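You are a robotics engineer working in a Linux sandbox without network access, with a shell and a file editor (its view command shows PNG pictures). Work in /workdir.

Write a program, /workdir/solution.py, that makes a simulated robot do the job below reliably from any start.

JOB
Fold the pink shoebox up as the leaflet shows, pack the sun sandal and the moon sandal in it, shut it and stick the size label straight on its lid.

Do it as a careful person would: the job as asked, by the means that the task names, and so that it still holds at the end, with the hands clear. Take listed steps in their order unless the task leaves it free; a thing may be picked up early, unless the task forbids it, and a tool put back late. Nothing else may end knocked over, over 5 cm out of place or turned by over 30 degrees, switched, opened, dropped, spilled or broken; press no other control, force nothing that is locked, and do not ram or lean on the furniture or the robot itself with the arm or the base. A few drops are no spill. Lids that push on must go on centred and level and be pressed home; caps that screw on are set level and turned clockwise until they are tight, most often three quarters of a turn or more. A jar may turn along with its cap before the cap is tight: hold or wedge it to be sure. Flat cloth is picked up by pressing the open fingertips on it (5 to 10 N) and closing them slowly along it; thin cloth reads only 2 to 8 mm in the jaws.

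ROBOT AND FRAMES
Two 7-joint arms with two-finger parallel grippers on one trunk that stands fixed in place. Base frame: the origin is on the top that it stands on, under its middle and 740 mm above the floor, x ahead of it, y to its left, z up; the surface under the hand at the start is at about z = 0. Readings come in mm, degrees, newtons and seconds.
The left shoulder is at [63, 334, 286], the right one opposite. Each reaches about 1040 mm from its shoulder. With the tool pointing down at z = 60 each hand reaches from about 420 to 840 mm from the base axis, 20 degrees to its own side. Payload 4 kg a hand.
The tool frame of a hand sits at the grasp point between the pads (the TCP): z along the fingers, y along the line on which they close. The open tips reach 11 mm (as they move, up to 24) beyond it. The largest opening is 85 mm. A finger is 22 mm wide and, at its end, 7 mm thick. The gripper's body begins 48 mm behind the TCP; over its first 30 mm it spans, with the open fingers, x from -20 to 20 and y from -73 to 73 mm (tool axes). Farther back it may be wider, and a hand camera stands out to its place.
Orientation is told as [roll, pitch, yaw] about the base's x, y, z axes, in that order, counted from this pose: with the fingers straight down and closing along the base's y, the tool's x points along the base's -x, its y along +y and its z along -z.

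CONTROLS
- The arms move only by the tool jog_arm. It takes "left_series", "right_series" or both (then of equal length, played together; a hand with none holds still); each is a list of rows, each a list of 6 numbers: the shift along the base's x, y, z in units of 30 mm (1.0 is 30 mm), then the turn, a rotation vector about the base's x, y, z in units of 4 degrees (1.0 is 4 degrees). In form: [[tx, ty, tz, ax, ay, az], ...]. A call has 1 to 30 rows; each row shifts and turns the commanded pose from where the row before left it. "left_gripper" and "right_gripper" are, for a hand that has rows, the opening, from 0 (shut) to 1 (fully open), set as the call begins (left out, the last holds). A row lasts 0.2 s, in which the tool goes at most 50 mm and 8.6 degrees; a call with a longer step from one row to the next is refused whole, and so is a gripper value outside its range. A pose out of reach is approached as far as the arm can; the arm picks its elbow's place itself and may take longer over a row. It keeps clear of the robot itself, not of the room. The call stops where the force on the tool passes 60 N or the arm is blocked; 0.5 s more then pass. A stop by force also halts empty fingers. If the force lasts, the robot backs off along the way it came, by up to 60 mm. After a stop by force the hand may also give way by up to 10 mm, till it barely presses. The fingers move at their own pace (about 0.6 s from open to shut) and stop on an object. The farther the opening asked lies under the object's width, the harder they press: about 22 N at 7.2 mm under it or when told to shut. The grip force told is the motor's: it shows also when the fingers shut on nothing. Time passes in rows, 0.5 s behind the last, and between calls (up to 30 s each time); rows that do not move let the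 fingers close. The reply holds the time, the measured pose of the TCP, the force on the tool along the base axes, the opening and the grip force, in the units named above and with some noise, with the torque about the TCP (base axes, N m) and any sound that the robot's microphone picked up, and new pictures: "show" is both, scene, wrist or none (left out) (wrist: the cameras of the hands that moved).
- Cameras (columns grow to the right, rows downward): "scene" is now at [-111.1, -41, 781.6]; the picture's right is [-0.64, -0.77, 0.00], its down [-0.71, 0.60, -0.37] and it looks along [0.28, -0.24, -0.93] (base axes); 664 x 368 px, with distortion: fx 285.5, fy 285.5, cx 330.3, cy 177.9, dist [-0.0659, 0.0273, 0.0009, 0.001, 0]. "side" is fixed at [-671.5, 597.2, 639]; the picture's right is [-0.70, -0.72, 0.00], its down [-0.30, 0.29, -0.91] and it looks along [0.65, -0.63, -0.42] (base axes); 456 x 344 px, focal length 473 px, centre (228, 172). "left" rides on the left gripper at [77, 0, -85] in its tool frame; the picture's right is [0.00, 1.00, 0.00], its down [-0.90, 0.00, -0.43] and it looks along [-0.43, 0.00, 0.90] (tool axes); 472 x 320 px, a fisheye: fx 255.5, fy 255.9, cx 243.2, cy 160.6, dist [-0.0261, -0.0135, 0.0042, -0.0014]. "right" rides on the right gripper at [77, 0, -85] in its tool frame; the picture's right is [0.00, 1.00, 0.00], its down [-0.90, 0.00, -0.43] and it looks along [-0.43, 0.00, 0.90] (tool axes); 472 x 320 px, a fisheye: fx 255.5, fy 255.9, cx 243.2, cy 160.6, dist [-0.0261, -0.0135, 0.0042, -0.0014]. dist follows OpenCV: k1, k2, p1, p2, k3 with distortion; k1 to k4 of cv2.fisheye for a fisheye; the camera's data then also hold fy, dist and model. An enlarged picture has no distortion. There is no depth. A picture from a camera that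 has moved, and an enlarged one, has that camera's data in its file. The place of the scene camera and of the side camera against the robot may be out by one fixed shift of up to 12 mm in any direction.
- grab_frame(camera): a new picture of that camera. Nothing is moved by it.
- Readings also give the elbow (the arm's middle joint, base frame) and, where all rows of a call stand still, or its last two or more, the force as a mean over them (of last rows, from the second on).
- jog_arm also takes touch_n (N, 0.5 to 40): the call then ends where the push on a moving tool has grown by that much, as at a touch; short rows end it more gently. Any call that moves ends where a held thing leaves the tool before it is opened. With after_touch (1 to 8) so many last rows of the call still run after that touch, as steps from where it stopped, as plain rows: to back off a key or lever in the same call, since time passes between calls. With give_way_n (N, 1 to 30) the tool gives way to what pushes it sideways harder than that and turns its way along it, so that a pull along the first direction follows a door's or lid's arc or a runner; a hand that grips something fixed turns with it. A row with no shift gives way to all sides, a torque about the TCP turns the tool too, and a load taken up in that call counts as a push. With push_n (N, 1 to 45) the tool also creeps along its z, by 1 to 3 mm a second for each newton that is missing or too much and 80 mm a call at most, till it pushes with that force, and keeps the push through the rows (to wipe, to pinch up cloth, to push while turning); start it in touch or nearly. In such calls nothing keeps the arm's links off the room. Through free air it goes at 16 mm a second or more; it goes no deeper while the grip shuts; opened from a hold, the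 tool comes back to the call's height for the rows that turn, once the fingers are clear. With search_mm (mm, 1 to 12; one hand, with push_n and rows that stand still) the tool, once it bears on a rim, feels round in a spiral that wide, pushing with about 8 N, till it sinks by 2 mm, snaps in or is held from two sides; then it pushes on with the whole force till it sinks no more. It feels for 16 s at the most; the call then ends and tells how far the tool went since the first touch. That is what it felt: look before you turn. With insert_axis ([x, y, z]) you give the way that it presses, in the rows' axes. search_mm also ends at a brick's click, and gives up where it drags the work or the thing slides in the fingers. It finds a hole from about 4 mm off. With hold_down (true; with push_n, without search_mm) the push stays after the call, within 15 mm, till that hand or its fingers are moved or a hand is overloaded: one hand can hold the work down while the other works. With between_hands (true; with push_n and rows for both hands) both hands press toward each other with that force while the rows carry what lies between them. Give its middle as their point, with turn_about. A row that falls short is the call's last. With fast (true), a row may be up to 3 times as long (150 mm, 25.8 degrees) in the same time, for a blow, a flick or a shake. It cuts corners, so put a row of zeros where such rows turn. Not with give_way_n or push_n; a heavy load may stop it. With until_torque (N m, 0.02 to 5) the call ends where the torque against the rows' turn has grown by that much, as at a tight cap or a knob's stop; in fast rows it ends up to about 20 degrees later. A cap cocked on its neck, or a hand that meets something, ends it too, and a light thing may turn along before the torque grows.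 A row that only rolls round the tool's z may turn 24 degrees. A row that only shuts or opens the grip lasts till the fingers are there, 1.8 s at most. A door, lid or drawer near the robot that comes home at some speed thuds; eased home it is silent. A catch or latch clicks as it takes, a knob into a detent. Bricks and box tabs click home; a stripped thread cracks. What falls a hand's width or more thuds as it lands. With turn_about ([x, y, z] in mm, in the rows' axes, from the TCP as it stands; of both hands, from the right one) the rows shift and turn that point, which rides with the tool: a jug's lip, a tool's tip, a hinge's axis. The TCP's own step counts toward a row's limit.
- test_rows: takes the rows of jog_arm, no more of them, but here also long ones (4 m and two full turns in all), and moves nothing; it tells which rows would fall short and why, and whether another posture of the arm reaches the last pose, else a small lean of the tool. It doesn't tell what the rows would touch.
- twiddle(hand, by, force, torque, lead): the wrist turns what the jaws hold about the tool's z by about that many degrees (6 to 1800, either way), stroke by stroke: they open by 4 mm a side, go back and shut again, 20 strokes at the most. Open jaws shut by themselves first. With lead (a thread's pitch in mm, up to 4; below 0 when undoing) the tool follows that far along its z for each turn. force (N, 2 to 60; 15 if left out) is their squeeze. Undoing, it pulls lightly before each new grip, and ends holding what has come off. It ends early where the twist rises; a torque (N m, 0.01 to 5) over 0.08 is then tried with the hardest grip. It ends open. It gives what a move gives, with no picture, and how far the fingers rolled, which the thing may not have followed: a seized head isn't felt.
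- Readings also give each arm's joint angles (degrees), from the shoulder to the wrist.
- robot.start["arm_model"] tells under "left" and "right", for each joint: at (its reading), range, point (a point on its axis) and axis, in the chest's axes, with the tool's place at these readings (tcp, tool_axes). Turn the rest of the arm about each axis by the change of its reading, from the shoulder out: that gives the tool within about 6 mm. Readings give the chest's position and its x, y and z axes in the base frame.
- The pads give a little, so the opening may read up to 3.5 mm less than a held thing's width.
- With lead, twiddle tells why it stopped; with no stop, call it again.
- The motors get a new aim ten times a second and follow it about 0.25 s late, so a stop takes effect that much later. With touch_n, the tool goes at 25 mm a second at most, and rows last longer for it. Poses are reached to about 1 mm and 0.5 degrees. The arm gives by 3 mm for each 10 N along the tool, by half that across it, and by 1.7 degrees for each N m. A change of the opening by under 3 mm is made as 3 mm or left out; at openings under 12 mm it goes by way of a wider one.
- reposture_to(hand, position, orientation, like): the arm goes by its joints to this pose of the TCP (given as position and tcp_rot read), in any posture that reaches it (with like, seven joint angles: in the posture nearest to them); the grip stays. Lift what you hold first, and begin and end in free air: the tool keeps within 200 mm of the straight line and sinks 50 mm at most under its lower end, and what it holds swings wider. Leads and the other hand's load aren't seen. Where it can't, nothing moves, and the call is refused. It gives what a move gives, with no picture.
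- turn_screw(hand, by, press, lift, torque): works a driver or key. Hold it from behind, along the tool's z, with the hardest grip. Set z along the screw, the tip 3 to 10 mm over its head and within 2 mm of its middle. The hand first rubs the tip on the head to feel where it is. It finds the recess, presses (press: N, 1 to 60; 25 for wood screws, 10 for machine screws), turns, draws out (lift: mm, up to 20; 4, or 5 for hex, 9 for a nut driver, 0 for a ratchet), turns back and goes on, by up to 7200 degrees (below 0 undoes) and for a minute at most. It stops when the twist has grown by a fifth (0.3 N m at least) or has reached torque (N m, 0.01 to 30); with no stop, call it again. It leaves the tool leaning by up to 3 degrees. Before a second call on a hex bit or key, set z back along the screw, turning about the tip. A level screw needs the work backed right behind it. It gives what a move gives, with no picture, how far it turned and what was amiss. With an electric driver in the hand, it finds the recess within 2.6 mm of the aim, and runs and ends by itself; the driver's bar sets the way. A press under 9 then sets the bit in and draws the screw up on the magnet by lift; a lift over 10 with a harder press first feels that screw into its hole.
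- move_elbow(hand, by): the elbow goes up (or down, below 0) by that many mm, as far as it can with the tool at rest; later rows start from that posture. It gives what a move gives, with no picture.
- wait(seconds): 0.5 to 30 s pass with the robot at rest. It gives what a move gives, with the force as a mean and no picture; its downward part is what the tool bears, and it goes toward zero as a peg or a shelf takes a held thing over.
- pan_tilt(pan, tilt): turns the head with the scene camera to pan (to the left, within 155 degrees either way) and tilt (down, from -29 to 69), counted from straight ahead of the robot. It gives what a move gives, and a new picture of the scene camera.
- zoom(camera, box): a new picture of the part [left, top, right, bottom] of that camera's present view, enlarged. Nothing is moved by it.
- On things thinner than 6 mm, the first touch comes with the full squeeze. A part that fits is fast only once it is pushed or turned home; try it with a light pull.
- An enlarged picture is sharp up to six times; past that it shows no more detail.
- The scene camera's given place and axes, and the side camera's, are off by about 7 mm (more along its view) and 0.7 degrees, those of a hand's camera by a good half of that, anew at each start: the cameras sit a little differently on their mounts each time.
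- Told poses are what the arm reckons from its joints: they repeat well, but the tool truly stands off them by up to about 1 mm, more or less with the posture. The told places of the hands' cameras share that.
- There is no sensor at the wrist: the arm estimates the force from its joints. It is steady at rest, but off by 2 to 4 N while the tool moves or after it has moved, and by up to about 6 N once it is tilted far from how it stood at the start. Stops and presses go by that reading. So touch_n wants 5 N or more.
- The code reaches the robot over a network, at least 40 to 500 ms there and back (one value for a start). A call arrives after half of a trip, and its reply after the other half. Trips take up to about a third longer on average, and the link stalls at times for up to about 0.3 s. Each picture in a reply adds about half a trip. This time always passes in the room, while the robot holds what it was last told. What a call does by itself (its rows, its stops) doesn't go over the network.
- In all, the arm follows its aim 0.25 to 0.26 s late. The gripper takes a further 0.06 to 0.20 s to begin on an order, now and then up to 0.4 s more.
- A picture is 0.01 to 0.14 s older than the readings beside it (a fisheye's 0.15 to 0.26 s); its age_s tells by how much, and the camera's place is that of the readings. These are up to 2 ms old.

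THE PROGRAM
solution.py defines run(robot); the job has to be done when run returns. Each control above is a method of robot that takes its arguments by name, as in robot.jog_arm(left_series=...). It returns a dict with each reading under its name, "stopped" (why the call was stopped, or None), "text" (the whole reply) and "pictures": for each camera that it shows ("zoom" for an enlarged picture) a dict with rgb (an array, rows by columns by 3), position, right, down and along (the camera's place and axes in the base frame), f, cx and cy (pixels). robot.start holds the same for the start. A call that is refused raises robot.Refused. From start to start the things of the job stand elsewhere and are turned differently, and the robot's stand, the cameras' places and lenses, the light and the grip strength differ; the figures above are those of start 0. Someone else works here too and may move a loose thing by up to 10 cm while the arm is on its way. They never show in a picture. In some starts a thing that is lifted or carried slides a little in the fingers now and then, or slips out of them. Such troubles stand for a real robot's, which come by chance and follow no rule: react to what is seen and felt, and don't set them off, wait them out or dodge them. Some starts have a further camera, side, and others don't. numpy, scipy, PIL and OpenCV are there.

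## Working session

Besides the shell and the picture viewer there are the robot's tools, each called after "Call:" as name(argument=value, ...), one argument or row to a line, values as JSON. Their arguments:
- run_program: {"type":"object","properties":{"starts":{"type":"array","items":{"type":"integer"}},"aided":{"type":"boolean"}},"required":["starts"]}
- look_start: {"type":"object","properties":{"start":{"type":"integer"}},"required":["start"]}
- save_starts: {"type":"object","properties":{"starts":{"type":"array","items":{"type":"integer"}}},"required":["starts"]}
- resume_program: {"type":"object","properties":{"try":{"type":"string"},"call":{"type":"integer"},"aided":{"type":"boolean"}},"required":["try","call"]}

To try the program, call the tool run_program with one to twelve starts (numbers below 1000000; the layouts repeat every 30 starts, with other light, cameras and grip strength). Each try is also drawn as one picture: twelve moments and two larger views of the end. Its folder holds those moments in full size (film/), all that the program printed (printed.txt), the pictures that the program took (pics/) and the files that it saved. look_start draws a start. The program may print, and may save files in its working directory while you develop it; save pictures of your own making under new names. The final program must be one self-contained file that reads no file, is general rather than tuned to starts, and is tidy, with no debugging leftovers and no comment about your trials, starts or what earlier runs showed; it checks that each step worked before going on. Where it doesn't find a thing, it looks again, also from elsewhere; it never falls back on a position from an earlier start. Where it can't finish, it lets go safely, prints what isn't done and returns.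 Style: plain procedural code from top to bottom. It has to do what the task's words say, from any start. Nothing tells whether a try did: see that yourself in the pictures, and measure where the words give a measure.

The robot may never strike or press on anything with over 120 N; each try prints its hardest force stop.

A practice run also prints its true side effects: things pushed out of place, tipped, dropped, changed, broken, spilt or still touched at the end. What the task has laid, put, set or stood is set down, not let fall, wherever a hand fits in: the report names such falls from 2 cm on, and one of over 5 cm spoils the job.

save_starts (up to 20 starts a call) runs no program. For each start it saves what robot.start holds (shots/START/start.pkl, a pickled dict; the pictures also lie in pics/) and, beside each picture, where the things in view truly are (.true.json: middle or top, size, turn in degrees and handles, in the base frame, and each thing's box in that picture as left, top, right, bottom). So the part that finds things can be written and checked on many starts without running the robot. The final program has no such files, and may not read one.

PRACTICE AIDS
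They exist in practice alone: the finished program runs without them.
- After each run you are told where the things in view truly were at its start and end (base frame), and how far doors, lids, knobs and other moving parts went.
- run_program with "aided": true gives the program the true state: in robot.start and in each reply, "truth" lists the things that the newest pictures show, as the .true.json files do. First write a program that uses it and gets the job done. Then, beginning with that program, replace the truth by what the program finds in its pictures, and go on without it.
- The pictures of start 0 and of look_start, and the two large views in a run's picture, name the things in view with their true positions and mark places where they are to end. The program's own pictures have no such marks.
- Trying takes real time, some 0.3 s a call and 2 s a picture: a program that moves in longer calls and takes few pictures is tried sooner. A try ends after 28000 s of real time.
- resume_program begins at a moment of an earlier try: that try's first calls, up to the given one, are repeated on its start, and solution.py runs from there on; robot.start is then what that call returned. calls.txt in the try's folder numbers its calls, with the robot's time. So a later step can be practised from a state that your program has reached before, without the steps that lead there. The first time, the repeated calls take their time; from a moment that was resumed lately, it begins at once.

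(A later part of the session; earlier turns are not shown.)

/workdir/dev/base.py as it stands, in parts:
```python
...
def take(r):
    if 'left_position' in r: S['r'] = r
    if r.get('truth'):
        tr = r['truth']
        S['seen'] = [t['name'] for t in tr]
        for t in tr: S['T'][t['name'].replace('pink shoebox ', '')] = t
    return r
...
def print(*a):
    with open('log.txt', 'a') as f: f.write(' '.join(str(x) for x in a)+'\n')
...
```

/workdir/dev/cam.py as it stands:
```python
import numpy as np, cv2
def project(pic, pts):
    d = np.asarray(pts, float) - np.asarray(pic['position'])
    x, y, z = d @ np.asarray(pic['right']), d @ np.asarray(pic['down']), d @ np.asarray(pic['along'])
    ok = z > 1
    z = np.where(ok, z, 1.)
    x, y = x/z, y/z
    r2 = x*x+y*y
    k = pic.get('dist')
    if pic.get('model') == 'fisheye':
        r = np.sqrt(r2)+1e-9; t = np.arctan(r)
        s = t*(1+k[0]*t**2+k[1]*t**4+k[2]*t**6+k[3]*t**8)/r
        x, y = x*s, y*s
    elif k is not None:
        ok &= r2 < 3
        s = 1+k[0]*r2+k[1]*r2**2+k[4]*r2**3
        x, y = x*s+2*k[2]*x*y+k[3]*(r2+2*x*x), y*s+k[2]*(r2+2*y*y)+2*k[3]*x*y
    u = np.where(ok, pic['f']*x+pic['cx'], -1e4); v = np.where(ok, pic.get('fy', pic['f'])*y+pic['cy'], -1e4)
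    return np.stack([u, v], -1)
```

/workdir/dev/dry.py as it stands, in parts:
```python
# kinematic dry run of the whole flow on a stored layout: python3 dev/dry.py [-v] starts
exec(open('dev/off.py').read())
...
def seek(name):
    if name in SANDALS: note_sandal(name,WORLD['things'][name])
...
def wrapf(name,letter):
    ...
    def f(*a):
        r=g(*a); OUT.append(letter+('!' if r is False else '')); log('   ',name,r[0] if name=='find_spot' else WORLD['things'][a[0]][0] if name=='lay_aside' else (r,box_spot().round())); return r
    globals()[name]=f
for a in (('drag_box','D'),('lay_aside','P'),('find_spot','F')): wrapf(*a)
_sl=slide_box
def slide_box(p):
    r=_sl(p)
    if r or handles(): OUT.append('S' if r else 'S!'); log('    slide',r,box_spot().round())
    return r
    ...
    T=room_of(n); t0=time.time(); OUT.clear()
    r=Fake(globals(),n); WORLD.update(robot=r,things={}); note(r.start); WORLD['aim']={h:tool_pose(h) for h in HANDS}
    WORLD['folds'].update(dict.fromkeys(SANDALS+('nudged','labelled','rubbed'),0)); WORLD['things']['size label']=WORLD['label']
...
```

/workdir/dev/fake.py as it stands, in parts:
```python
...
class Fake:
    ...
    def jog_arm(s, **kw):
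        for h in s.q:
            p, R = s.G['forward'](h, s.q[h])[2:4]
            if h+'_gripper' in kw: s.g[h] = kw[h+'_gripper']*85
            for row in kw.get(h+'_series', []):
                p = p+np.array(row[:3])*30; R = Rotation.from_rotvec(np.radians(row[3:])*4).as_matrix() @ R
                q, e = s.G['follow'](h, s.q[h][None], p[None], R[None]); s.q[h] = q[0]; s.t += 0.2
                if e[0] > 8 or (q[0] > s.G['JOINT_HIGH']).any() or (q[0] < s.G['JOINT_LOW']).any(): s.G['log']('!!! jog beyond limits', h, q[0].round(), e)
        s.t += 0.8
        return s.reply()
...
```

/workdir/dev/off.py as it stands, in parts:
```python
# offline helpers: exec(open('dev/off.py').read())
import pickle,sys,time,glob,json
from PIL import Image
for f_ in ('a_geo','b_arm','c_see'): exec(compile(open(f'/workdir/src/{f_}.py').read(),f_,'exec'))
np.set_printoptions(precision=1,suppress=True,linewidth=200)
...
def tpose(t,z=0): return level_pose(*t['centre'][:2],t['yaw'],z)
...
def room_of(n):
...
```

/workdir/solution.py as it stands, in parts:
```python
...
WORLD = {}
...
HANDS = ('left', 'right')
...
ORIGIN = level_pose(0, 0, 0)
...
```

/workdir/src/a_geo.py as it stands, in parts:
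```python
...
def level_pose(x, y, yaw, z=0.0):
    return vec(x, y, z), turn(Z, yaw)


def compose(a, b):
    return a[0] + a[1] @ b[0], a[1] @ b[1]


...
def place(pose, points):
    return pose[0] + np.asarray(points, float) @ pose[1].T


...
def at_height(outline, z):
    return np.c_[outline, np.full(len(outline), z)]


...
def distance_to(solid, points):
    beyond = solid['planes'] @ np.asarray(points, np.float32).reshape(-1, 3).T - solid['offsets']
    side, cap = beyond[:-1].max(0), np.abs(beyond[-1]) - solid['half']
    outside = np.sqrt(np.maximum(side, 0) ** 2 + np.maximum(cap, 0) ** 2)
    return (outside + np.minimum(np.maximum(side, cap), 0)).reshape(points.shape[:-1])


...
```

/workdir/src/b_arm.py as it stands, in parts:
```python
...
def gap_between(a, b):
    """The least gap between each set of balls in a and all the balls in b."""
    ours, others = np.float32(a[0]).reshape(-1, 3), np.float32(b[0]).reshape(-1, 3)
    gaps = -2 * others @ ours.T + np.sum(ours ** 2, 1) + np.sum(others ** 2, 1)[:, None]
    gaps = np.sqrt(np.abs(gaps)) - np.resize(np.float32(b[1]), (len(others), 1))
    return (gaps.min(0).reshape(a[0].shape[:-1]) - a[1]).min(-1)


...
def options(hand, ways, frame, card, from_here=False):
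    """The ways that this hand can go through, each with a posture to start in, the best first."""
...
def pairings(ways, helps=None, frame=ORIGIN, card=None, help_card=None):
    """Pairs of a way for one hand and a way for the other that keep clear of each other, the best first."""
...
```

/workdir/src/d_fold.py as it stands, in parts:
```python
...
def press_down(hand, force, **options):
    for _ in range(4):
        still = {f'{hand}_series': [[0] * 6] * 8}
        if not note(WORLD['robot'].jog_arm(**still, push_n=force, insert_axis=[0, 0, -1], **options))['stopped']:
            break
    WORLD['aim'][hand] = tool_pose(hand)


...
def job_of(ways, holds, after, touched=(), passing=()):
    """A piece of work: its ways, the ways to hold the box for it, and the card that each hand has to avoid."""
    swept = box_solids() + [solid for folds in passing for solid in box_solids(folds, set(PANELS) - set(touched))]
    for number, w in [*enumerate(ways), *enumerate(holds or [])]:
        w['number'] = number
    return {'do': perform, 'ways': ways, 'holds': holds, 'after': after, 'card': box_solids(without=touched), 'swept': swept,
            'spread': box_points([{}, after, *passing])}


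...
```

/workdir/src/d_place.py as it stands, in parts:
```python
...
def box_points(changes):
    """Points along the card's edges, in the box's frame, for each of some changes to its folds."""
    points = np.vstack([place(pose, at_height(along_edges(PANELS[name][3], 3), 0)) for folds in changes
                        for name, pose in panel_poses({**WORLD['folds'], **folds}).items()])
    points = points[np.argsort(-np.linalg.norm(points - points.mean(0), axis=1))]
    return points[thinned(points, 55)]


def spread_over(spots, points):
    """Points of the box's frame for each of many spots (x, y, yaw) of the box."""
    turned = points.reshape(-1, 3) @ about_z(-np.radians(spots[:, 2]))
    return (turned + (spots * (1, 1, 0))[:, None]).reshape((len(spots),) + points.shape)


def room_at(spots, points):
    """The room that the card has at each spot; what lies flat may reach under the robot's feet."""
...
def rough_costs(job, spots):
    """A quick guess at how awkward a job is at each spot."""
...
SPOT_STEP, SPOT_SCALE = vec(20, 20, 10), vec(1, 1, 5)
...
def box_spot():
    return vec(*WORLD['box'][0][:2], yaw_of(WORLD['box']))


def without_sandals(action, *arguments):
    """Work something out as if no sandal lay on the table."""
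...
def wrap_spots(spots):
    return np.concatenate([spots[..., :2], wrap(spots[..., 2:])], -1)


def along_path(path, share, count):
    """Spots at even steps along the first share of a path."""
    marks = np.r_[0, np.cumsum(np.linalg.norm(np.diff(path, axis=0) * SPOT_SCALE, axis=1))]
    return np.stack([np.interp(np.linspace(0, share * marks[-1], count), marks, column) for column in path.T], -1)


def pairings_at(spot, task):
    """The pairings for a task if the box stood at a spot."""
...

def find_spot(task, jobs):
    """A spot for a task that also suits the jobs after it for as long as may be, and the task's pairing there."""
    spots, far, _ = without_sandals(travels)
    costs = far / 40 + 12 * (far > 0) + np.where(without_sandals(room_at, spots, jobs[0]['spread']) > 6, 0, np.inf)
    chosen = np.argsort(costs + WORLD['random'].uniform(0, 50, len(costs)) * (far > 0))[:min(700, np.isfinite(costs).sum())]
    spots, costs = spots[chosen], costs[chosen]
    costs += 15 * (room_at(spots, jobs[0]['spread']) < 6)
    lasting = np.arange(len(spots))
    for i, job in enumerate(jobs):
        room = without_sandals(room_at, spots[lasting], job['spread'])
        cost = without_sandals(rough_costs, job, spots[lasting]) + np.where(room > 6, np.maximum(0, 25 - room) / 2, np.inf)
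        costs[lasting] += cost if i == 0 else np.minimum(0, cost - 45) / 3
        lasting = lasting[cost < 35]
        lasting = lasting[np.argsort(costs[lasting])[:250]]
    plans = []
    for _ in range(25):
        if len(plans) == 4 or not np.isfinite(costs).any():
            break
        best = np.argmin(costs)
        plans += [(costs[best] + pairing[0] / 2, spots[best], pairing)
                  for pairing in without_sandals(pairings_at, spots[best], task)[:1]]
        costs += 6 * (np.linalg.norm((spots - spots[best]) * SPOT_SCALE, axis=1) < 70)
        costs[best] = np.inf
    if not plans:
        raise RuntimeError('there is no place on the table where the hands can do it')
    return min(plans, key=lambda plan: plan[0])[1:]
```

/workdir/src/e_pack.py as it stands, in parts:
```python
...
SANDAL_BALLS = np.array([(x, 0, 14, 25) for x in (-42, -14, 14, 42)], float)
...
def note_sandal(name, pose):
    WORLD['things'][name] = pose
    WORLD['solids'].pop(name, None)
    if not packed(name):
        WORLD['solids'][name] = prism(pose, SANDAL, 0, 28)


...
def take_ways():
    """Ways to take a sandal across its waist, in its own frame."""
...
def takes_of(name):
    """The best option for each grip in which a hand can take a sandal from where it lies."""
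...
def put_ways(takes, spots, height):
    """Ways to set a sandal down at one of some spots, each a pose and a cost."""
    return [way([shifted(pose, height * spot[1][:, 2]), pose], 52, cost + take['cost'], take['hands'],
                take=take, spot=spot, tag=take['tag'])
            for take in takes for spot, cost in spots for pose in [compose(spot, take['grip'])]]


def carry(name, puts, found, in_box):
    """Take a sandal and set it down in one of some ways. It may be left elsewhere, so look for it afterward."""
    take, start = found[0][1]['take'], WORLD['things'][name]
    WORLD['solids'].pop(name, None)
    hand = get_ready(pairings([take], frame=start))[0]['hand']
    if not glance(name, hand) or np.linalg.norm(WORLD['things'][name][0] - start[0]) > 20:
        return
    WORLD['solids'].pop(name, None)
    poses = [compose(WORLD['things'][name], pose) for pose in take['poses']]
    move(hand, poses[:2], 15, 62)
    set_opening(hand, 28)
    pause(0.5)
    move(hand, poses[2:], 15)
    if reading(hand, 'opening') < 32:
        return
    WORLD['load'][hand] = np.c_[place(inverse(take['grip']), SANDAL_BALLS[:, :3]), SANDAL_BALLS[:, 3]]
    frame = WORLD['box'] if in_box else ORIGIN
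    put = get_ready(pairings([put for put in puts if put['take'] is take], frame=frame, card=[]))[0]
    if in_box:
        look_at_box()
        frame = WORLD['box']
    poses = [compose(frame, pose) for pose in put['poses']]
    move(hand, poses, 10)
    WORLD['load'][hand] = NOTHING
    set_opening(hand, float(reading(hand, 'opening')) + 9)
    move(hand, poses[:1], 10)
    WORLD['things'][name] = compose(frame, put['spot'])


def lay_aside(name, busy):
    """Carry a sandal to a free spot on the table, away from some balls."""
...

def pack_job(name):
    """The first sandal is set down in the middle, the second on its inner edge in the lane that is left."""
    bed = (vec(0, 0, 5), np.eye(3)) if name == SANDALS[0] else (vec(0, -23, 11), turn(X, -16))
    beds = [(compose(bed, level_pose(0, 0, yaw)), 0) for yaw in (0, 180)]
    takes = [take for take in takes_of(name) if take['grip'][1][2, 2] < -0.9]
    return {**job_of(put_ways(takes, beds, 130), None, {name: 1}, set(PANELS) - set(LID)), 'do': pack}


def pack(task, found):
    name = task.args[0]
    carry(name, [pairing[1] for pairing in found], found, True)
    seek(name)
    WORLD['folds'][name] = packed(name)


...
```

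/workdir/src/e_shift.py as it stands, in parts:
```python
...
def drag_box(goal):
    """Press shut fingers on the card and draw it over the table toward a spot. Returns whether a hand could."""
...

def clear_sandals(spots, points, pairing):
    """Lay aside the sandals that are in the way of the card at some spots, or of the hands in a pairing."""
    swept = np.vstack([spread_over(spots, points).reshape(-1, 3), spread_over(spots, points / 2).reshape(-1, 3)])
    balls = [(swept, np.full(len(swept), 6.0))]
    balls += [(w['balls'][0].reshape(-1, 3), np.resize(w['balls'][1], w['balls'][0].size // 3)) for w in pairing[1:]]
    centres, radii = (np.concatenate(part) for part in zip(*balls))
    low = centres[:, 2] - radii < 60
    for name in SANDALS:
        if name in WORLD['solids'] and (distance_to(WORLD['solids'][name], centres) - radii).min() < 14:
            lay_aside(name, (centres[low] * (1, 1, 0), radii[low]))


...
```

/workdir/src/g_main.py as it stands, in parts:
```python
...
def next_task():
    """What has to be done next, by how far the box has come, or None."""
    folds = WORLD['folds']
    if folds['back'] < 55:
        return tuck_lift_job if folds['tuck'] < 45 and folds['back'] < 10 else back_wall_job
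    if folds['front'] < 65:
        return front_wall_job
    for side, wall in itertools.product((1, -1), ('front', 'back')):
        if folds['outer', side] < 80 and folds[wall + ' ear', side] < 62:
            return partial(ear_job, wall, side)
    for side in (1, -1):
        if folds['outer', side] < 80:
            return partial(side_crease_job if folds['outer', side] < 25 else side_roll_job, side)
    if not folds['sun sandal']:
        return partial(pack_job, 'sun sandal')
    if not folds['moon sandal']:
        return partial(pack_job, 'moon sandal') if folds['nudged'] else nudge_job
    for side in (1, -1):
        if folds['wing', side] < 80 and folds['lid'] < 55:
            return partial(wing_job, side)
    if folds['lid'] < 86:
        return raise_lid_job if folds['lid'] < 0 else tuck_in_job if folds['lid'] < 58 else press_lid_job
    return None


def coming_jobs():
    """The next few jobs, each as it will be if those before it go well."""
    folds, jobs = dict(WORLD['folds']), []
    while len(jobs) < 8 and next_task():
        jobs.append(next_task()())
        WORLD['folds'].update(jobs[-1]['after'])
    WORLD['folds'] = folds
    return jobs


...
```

View /workdir/pics/a.png

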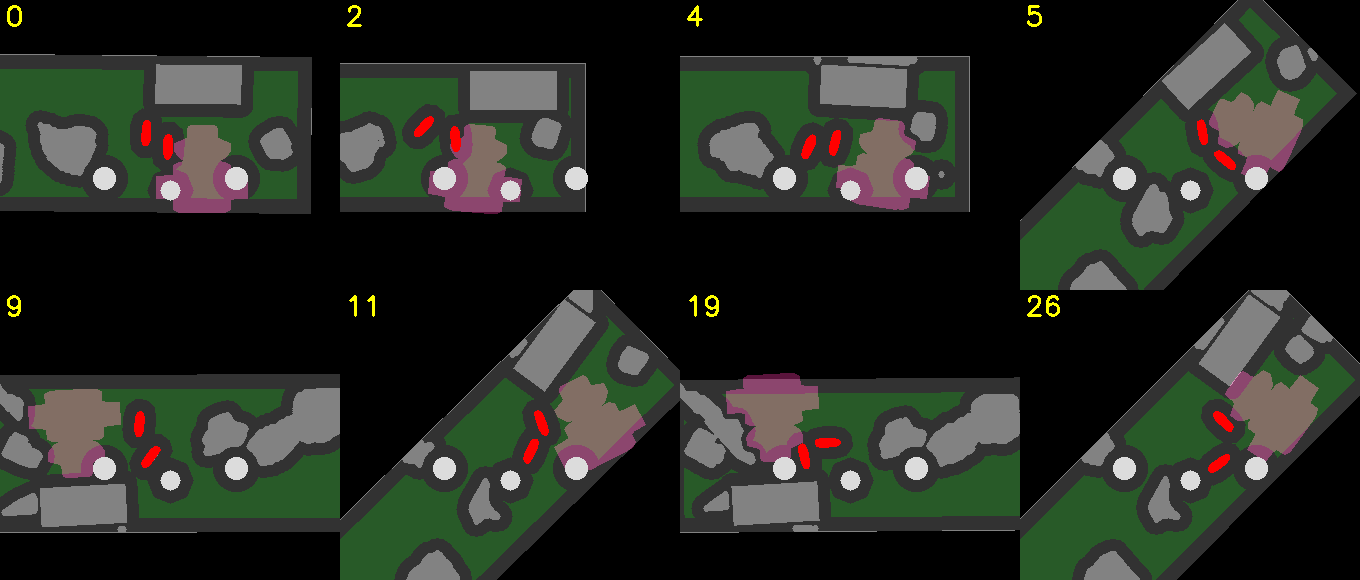

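```bash
cd /workdir && python3 - <<'E'
s=open('src/d_place.py').read()
s=s[:s.index("def find_spot")]+'''def apart(spots, others):
    """How far each of some spots is from each of some others."""
    return np.linalg.norm(wrap_spots(spots[..., None, :] - others) * SPOT_SCALE, axis=-1)


def table_spots(count):
    """Spots drawn by chance from the part of the table that the arms reach."""
    spots = WORLD['random'].uniform((-700, -900, -180), (900, 900, 180), (count, 3))
    return spots[distance_to(WORLD['table'], spots * (1, 1, 0)) < -60]


def spot_costs(job, spots):
    room = without_sandals(room_at, spots, job['spread'])
    costs = np.where(room > 5, np.maximum(0, 25 - room) / 2 + WORLD['fuss'] * (room_at(spots, job['spread']) < 5), np.inf)
    costs[room > 5] += without_sandals(rough_costs, job, spots[room > 5])
    return costs


def best_of(spots, costs, check, wanted):
    """The index of the best spot that passes a full check, and the pairings that the check gave."""
    costs, plans = costs.copy(), []
    for _ in range(25):
        if len(plans) == wanted or not np.isfinite(costs).any():
            break
        best = np.argmin(costs)
        found = check(spots[best])
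        plans += [(costs[best] + pairing[0] / 2, best, found) for pairing in found[:1]]
        costs += (2 if found else 8) * (apart(spots[best], spots) < 70)
        costs[best] = np.inf
    return min(plans, key=lambda plan: plan[0])[1:] if plans else (None, [])


def plan_spots(task, jobs):
    """A spot for each of the coming jobs, with few moves between them, and the pairing for the first."""
    near, far, _ = without_sandals(travels)
    stages, later, later_costs = [], np.zeros((0, 3)), np.zeros(0)
    for job in jobs[::-1]:
        fresh = WORLD['random'].permutation(near[np.isfinite(far)]) if job is jobs[0] else table_spots(120000)
        fresh = fresh[without_sandals(room_at, fresh, job['spread']) > 5]
        fresh = fresh[np.argsort(apart(box_spot(), fresh) * WORLD['random'].uniform(0.2, 1, len(fresh)))[:400]]
        spots = np.vstack([box_spot(), fresh, later[:250]])
        costs, nexts = spot_costs(job, spots), None
        if len(later):
            lengths = apart(spots, later)
            onward = later_costs + lengths / 40 + 12 * (lengths > 0)
            costs, nexts = costs + onward.min(1), onward.argmin(1)
        if job is jobs[0]:
            lengths = far[KDTree(near * SPOT_SCALE).query((box_spot() + wrap_spots(spots - box_spot())) * SPOT_SCALE)[1]]
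            costs += lengths / 40 + 12 * (apart(box_spot(), spots) > 0)
        order = np.argsort(costs)[:np.isfinite(costs).sum()]
        later, later_costs = spots[order], costs[order]
        stages = [(later, nexts[order])] + stages if nexts is not None else [(later, order)]
    index, found = best_of(later, later_costs, lambda spot: without_sandals(pairings_at, spot, task), 3)
    if not found:
        raise RuntimeError('there is no place on the table where the hands can do it')
    plan = []
    for spots, nexts in stages:
        plan, index = plan + [spots[index]], nexts[index]
    return plan, found[0]
'''
open('src/d_place.py','w').write(s)
s=open('src/e_shift.py').read()
s=s[:s.index("def clear_sandals")]+'''def clear_sandals(path, plan, jobs, pairing):
    """Lay aside the sandals that are in the way of the box or of the hands."""
    spreads = [(along_path(path, 1, 20), box_points([{}]))] + [(spot[None], job['spread']) for spot, job in zip(plan, jobs)]
    swept = np.vstack([spread_over(spots, share * points).reshape(-1, 3) for spots, points in spreads for share in (1, 0.6)])
    centres = np.vstack([swept] + [w['balls'][0].reshape(-1, 3) for w in pairing[1:]])
    radii = np.concatenate([0 * swept[:, 0]] + [np.resize(w['balls'][1], w['balls'][0].size // 3) for w in pairing[1:]])
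    low = centres[:, 2] - radii < np.where(radii > 0, 60, 200)
    for name in SANDALS:
        if name in WORLD['solids'] and (distance_to(WORLD['solids'][name], centres) - radii).min() < (12 if WORLD['fuss'] else 40):
            lay_aside(name, (centres[low] * (1, 1, 0), radii[low]))
    WORLD['fuss'] = 30


def settle_box(task, jobs):
    """See to it that the box stands where a task can be done. Returns the pairings for it there."""
    goal = WORLD['plan'].get(jobs[0]['name'])
    goal = goal if goal is not None and apart(goal, box_spot()) < 40 else None
    for attempt in range(12):
        here = box_spot()
        off = np.inf if goal is None else apart(goal, here)
        if off < 40 + 6 * attempt or (attempt == 0 and WORLD['plan'] and spot_costs(jobs[0], here[None]) < 10):
            found = pairings_at(here, task) if room_at(here[None], jobs[0]['spread']) > 0 else []
            if found:
                return found
        if goal is None or attempt == 0 or off < 8:
            plan, pairing = plan_spots(task, jobs[:8] if WORLD['plan'] else jobs)
            goal, WORLD['plan'] = plan[0], {job['name']: spot for job, spot in zip(jobs, plan)}
            clear_sandals(without_sandals(path_to, goal), plan, jobs, pairing)
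        if apart(goal, box_spot()) >= 8:
            path = without_sandals(path_to, goal)
            if not (slide_box(path) or drag_box(path[1])):
                goal = None
    raise RuntimeError('the box does not come to a place where the hands can work on it')
'''
open('src/e_shift.py','w').write(s)
s=open('src/e_pack.py').read()
a=s.index("    for _ in range(4):\n        grid = GRID[::6"); b=s.index("def pack_job")
s=s[:a]+'''    points, uprights = at_height(SANDAL, 20), [take for take in take_ways() if take['cost'] == 0]
    for _ in range(4):
        takes, spots = takes_of(name), table_spots(6000)
        gaps = gap_between((spread_over(spots, SANDAL_BALLS[::3, :3]), 25), busy)
        room = room_at(spots, points)
        spots, gaps, room = (values[(gaps > 15) & (room > 20)] for values in (spots, gaps, room))
        costs = rough_costs({'ways': takes, 'holds': None}, spots) + np.maximum(0, 130 - gaps) / 3 + np.maximum(0, 50 - room)
        for hand in HANDS:
            costs += np.minimum(12, rough_costs({'ways': [{**w, 'hands': (hand,)} for w in uprights], 'holds': None}, spots))
        _, found = best_of(spots, costs + apart(box_spot() * (1, 1, 0), spots * (1, 1, 0)) / 50,
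                           lambda spot: pairings(put_ways(takes, [(level_pose(*spot, 1), 0)], 70)), 2)
        if not found:
            return
        carry(name, found, False)
        seek(name)
        if gap_between((place(WORLD['things'][name], SANDAL_BALLS[::3, :3]), 25), busy) > 5:
            return


'''+s[b:]
s=s.replace("def carry(name, puts, found, in_box):","def carry(name, found, in_box):").replace("[put for put in puts if put['take'] is take]","[put for _, put, _ in found if put['take'] is take]").replace("carry(name, [pairing[1] for pairing in found], found, True)","carry(name, found, True)")
open('src/e_pack.py','w').write(s)
s=open('src/d_fold.py').read()
s=s.replace("return {'do': perform,","return {'name': str(after), 'do': perform,")
open('src/d_fold.py','w').write(s)
s=open('src/g_main.py').read()
s=s.replace("while len(jobs) < 8 and next_task():","while next_task():").replace("The next few jobs","The jobs that are left")
open('src/g_main.py','w').write(s)
s=open('dev/dry.py').read()
s=s.replace("('find_spot','F')","('plan_spots','F')").replace("r[0] if name=='find_spot'","np.array([p for i,p in enumerate(r[0]) if i==0 or (p!=r[0][i-1]).any()]).round().astype(int).tolist() if name=='plan_spots'").replace("things={})","things={},plan={},fuss=0)")
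open('dev/dry.py','w').write(s)
E
export OPENBLAS_NUM_THREADS=1; python3 dev/dry.py -v 5 2>&1 | cut -c1-200
```

```text
Traceback (most recent call last):
  File "/workdir/dev/dry.py", line 42, in <module>
    try: work(); e='ok'
         ~~~~^^
  File "g_main", line 44, in work
    e=f"FAIL {WORLD.get('task')} {x}"
                        ^^^^^^^^^^^^^
  File "/workdir/dev/dry.py", line 19, in settle_box
    WORLD['task']=nm(task); f=_settle(task,jobs); OUT.append(f'{f[0][0]:.0f}'); log(nm(task),box_spot().round(),round(f[0][0]),[(w['hand'],w.get('tag')) for w in f[0][1:]],f"t{WORLD['robot'].t:.0f} cp
                              ~~~~~~~^^^^^^^^^^^
  File "e_shift", line 136, in settle_box
RuntimeError: the box does not come to a place where the hands can work on it
    plan_spots [[342, -333, 5], [368, -298, -70], [239, -337, -57], [304, -420, -41]]
    lay_aside [291. -60.   0.]
    lay_aside [ 152. -174.    0.]
    drag_box (True, array([ 340., -314.,    4.]))
    drag_box (True, array([ 343., -332.,    5.]))
    plan_spots [[341, -398, 7], [333, -370, -65]]
    lay_aside [291. -60.   0.]
    lay_aside [ 152. -174.    0.]
    drag_box (True, array([ 341., -398.,    7.]))
    plan_spots [[341, -398, 7], [360, -330, -65]]
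    lay_aside [291. -60.   0.]
    lay_aside [ 152. -174.    0.]
    plan_spots [[341, -398, 7], [316, -353, -75]]
    lay_aside [291. -60.   0.]
    lay_aside [ 152. -174.    0.]
    plan_spots [[341, -398, 7], [389, -380, 85]]
    lay_aside [291. -60.   0.]
    lay_aside [ 152. -174.    0.]
    plan_spots [[341, -398, 7], [419, -332, 97]]
    lay_aside [291. -60.   0.]
    lay_aside [ 152. -174.    0.]
    plan_spots [[341, -398, 7], [321, -318, -80]]
    lay_aside [291. -60.   0.]
    lay_aside [ 152. -174.    0.]
    plan_spots [[341, -398, 7], [373, -307, -73]]
    lay_aside [291. -60.   0.]
    lay_aside [ 152. -174.    0.]
    plan_spots [[341, -398, 7], [324, -369, -73]]
    lay_aside [291. -60.   0.]
    lay_aside [ 152. -174.    0.]
    plan_spots [[341, -398, 7], [333, -344, -4], [335, -328, -72]]
    lay_aside [291. -60.   0.]
    lay_aside [ 152. -174.    0.]
    plan_spots [[341, -398, 7], [337, -344, -4], [401, -409, 99]]
    lay_aside [291. -60.   0.]
    lay_aside [ 152. -174.    0.]
5 FAIL tuck_lift the box does not come to a place where the hands can work on it F P P D D F P P D F P P F P P F P P F P P F P P F P P F P P F P P F P P t520 cpu119
```

```bash
cd /workdir && cat > dev/t7.py <<'E'
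exec(open('dev/off.py').read())
for f_ in ('e_shift','e_pack','f_label','g_main'): exec(compile(open(f'/workdir/src/{f_}.py').read(),f_,'exec'))
T=room_of(5); WORLD['things']={}
for k in SANDALS: note_sandal(k,compose(tpose(T[k]),level_pose(0,0,90)))
takes=takes_of('sun sandal'); spots=table_spots(6000); room=room_at(spots,at_height(SANDAL,20)); print(len(takes),len(spots),(room>20).sum())
spots=spots[room>20]; c=rough_costs({'ways':takes,'holds':None},spots); print(np.isfinite(c).sum())
for i in np.argsort(c)[:5]:
    puts=put_ways(takes,[(level_pose(*spots[i],1),0)],70); print(spots[i],c[i],len(pairings(puts)),[len(options(h,puts,ORIGIN,[])) for h in HANDS])
E
python3 dev/t7.py
```

```text
19 2433 888
855
[ 473.1 -348.6 -105.3] 3.87 12 [18, 70]
[ 419.3 -432.5  161.2] 3.87 15 [6, 60]
[295.4 199.5 -31.5] 3.87 30 [26, 54]
[ 396.9 -169.5  -97.6] 3.87 14 [66, 66]
[241.2 181.4  89.6] 3.87 18 [24, 50]
```

```bash
cd /workdir && sed -i "s/if h+'_gripper' in kw: s.g\[h\] = kw\[h+'_gripper'\]\*85/if h+'_gripper' in kw: s.g[h] = 43 if abs(kw[h+'_gripper']*85-28) < .01 else kw[h+'_gripper']*85/" dev/fake.py; export OPENBLAS_NUM_THREADS=1; (python3 dev/dry.py -v 5 2>&1 | cut -c1-200 > /tmp/a.txt & python3 dev/dry.py -v 0 2>&1 | cut -c1-200 > /tmp/b.txt; wait); cat /tmp/a.txt /tmp/b.txt
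```

```text
    plan_spots [[342, -333, 5], [368, -298, -70], [239, -337, -57], [304, -420, -41]]
    lay_aside [306.2 177.3   1. ]
    lay_aside [-276.6   77.3    1. ]
    drag_box (True, array([ 347., -322.,    4.]))
tuck_lift [ 347. -322.    4.] 35 [('left', (1, 0)), ('right', ((0, 150), 90, -40))] t76 cpu19
back_wall [ 347. -322.    4.] 19 [('left', (-1, 0, 30)), ('right', ((0, -28), 90, -15))] t114 cpu21
front_wall [ 347. -322.    4.] 77 [('right', (1, 25)), ('left', ((0, 35), 270, -15))] t164 cpu22
earfr1 [ 347. -322.    4.] 21 [('right', (1, 0)), ('left', ((-125, 0), 240, -15))] t199 cpu24
earba1 [ 347. -322.    4.] 49 [('left', (-1, 0)), ('right', ((-125, 0), 120, -28))] t231 cpu25
    plan_spots [[319, -290, -56]]
    slide True [ 319. -290.  -56.]
earfr-1 [ 319. -290.  -56.] 21 [('left', (-1, -15)), ('right', ((125, 0), 180, -15))] t298 cpu34
earba-1 [ 319. -290.  -56.] 10 [('left', (1, 0)), ('right', ((125, 0), 180, -15))] t330 cpu35
side_crease1 [ 319. -290.  -56.] 27 [('right', (1, 0)), ('left', ((-40, 0), 300, -15))] t357 cpu37
side_roll1 [ 319. -290.  -56.] 50 [('right', (-1, 0, 42, -1)), ('left', (1, 0))] t401 cpu38
side_crease-1 [ 319. -290.  -56.] 39 [('left', (1, 0)), ('right', ((40, 0), 180, -15))] t448 cpu39
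side_roll-1 [ 319. -290.  -56.] 27 [('left', (1, 0, 42, -1)), ('right', ((86, 0, 69.7), 180, -15))] t504 cpu40
packsu [ 319. -290.  -56.] 14 [('left', (0, -15)), ('right', None)] t543 cpu41
nudge [ 319. -290.  -56.] 5 [('left', (1, -12, 0)), ('right', None)] t570 cpu42
    plan_spots [[249, -290, -52], [302, -422, -40]]
    slide True [ 249. -290.  -52.]
packmo [ 249. -290.  -52.] 21 [('left', (180, 15)), ('right', None)] t597 cpu48
wing1 [ 249. -290.  -52.] 13 [('right', (1, 15, 38)), ('left', (45, 1, 0, 0))] t647 cpu50
wing-1 [ 249. -290.  -52.] 23 [('right', (1, 0, 38)), ('left', (45, 1, 0, 0))] t672 cpu51
raise_lid [ 249. -290.  -52.] 27 [('right', (-1, -15, 20)), ('left', None)] t703 cpu52
    plan_spots [[324, -211, -7]]
    slide True [ 324. -211.   -7.]
tuck_in [ 324. -211.   -7.] 28 [('right', (1, 0, 15)), ('left', (1, 0, 45))] t744 cpu56
press_lid [ 324. -211.   -7.] 9 [('left', (225, 0)), ('right', None)] t774 cpu56
5 ok F P P D 35 19 77 21 49 F S 21 10 27 50 39 27 14 5 F S 21 13 23 27 F S 28 9 t790 cpu56
    plan_spots [[177, 143, -69], [377, 334, -123], [184, 96, -79]]
    lay_aside [ 428.7 -461.5    1. ]
    lay_aside [ 480.  -561.8    1. ]
    drag_box (True, array([133., 127., -71.]))
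    drag_box (True, array([174., 144., -69.]))
tuck_lift [174. 144. -69.] 38 [('left', (1, 0)), ('right', ((0, 150), 90, -40))] t81 cpu17
back_wall [174. 144. -69.] 26 [('left', (-1, 15, 30)), ('right', ((0, -28), 60, -15))] t118 cpu18
    plan_spots [[214, -56, -79], [404, 328, -105]]
    drag_box (True, array([183., -68., -75.]))
    drag_box (True, array([215., -55., -79.]))
front_wall [215. -55. -79.] 95 [('left', (1, 12)), ('right', ((0, 35), 90, 28))] t199 cpu32
    plan_spots [[411, 302, -111]]
    slide True [ 411.  302. -111.]
earfr1 [ 411.  302. -111.] 13 [('right', (1, 0)), ('left', ((-125, 0), 270, 0))] t271 cpu43
earba1 [ 411.  302. -111.] 8 [('right', (-1, 0)), ('left', ((-125, 0), 270, 0))] t302 cpu44
earfr-1 [ 411.  302. -111.] 10 [('left', (1, 0)), ('right', ((125, 0), 210, -15))] t329 cpu45
earba-1 [ 411.  302. -111.] 11 [('left', (1, 0)), ('right', ((125, 0), 210, -15))] t357 cpu46
side_crease1 [ 411.  302. -111.] 35 [('right', (1, 0)), ('left', ((-40, 0), 0, -15))] t384 cpu48
side_roll1 [ 411.  302. -111.] 52 [('right', (-1, 0, 42, 1)), ('left', (1, 15))] t430 cpu49
!!! jog beyond limits left [-53.  45. -60. 128.  75.  31. -40.] [9.8]
!!! jog beyond limits right [ 27.  51. -48. 105. 101.  28.  16.] [14.7]
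!!! jog beyond limits right [ 33.  50. -44.  99.  84.  34.  29.] [15.2]
!!! jog beyond limits right [ 37.  51. -44.  93.  76.  42.  36.] [11.3]
side_crease-1 [ 411.  302. -111.] 36 [('left', (1, 0)), ('right', ((40, 0), 180, -15))] t474 cpu50
side_roll-1 [ 411.  302. -111.] 18 [('left', (1, 0, 42, -1)), ('right', ((86, 0, 69.7), 180, -15))] t527 cpu51
    plan_spots [[216, 232, -136], [330, 168, -164]]
    slide True [ 216.  232. -136.]
packsu [ 216.  232. -136.] 17 [('right', (0, 0)), ('left', None)] t585 cpu56
nudge [ 216.  232. -136.] 2 [('right', (-1, -12, 0)), ('left', None)] t616 cpu57
packmo [ 216.  232. -136.] 13 [('right', (0, 0)), ('left', None)] t627 cpu58
wing1 [ 216.  232. -136.] 40 [('left', (1, 15, 30)), ('right', (45, -1, -15, 0))] t659 cpu59
wing-1 [ 216.  232. -136.] 18 [('left', (1, 0, 38)), ('right', (45, -1, 0, 0))] t689 cpu59
raise_lid [ 216.  232. -136.] 13 [('right', (1, -15, 20)), ('left', None)] t719 cpu60
    plan_spots [[333, 263, -167]]
    slide True [ 333.  263. -167.]
tuck_in [ 333.  263. -167.] 28 [('left', (-1, 0, 15)), ('right', (1, 0, 45))] t756 cpu63
press_lid [ 333.  263. -167.] 9 [('left', (270, 0)), ('right', None)] t786 cpu64
0 ok F P P D D 38 26 F D D 95 F S 13 8 10 11 35 52 36 18 F S 17 2 13 40 18 13 F S 28 9 t804 cpu64
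```

```bash
cd /workdir && ls -la . src dev && wc -l src/* dev/*.py && cat mk.sh dry.sh last.sh
```

```text
.:
total 100
drwxr-xr-x  9 agent agent  4096 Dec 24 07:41 .
drwxr-xr-x 22 root  root   4096 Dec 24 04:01 ..
drwxr-xr-x  2 agent agent  4096 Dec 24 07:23 data
drwxr-xr-x  2 agent agent  4096 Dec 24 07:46 dev
-rwxr-xr-x  1 agent agent   137 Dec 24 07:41 dry.sh
-rwxr-xr-x  1 agent agent   168 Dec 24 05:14 last.sh
-rwxr-xr-x  1 agent agent    97 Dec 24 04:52 mk.sh
-rwxr-xr-x  1 agent agent   860 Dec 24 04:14 mont.py
drwxr-xr-x  2 agent agent  4096 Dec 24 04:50 pics
drwxr-xr-x 87 agent agent  4096 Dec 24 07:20 runs
drwxr-xr-x 32 agent agent  4096 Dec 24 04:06 shots
-rw-r--r--  1 agent agent 34782 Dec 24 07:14 solution.py
drwxr-xr-x  2 agent agent  4096 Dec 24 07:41 src
drwxr-xr-x  3 agent agent  4096 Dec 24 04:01 start0
-rw-r--r--  1 agent agent  1068 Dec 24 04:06 summ.py

dev:
total 104
drwxr-xr-x 2 agent agent 4096 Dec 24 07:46 .
drwxr-xr-x 9 agent agent 4096 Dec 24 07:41 ..
-rw-r--r-- 1 agent agent 5207 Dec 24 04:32 base.py
-rw-r--r-- 1 agent agent  792 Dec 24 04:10 cam.py
-rw-r--r-- 1 agent agent 1222 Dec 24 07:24 col.py
-rw-r--r-- 1 agent agent  975 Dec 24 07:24 col2.py
-rw-r--r-- 1 agent agent 3596 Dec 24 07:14 collect.py
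-rw-r--r-- 1 agent agent 2881 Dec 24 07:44 dry.py
-rw-r--r-- 1 agent agent 2968 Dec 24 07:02 e1.py
-rw-r--r-- 1 agent agent 1441 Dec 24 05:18 e2.py
-rw-r--r-- 1 agent agent 2968 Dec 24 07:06 e_label.py
-rw-r--r-- 1 agent agent 2732 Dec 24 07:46 fake.py
-rw-r--r-- 1 agent agent 2513 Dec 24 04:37 kin.py
-rw-r--r-- 1 agent agent 1455 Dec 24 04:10 maps.py
-rw-r--r-- 1 agent agent 2130 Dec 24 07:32 off.py
-rw-r--r-- 1 agent agent 4928 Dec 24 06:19 stub.py
-rw-r--r-- 1 agent agent 1320 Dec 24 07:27 t1.py
-rw-r--r-- 1 agent agent  470 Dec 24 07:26 t2.py
-rw-r--r-- 1 agent agent 1473 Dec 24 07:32 t3.py
-rw-r--r-- 1 agent agent  881 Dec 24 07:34 t4.py
-rw-r--r-- 1 agent agent  405 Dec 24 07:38 t5.py
-rw-r--r-- 1 agent agent 1155 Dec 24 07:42 t6.py
-rw-r--r-- 1 agent agent  669 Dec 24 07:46 t7.py
-rw-r--r-- 1 agent agent 3705 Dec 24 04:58 truth.py

src:
total 108
drwxr-xr-x 2 agent agent  4096 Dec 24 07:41 .
drwxr-xr-x 9 agent agent  4096 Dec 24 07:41 ..
-rw-r--r-- 1 agent agent  6407 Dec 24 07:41 a_geo.py
-rw-r--r-- 1 agent agent 20171 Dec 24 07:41 b_arm.py
-rw-r--r-- 1 agent agent 13665 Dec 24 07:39 c_see.py
-rw-r--r-- 1 agent agent 19468 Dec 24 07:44 d_fold.py
-rw-r--r-- 1 agent agent 10604 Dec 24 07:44 d_place.py
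-rw-r--r-- 1 agent agent  5459 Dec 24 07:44 e_pack.py
-rw-r--r-- 1 agent agent  7943 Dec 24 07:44 e_shift.py
-rw-r--r-- 1 agent agent  1725 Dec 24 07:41 f_label.py
-rw-r--r-- 1 agent agent  1674 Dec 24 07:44 g_main.py
   187 src/a_geo.py
   396 src/b_arm.py
   259 src/c_see.py
   377 src/d_fold.py
   213 src/d_place.py
   118 src/e_pack.py
   136 src/e_shift.py
    38 src/f_label.py
    44 src/g_main.py
   100 dev/base.py
    19 dev/cam.py
    18 dev/col.py
    14 dev/col2.py
    58 dev/collect.py
    46 dev/dry.py
    49 dev/e1.py
    26 dev/e2.py
    49 dev/e_label.py
    48 dev/fake.py
    49 dev/kin.py
    30 dev/maps.py
    28 dev/off.py
    80 dev/stub.py
    20 dev/t1.py
     9 dev/t2.py
    18 dev/t3.py
    13 dev/t4.py
     7 dev/t5.py
    15 dev/t6.py
     8 dev/t7.py
    59 dev/truth.py
  2531 total
#!/bin/bash
cd /workdir; cat src/a_geo.py src/b_arm.py dev/cam.py dev/stub.py "$@" > solution.py
#!/bin/bash
cd /workdir; export OPENBLAS_NUM_THREADS=1 OMP_NUM_THREADS=1
echo "$@" | xargs -n1 -P2 python3 dev/dry.py 2>&1 | cut -c1-220
#!/bin/bash
d=$(ls -d /workdir/runs/* | sort -V | tail -${1:-1}); for x in $d; do echo $x; cut -c1-${2:-210} $x/log.txt; tail -4 $x/printed.txt 2>/dev/null; done; date
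```

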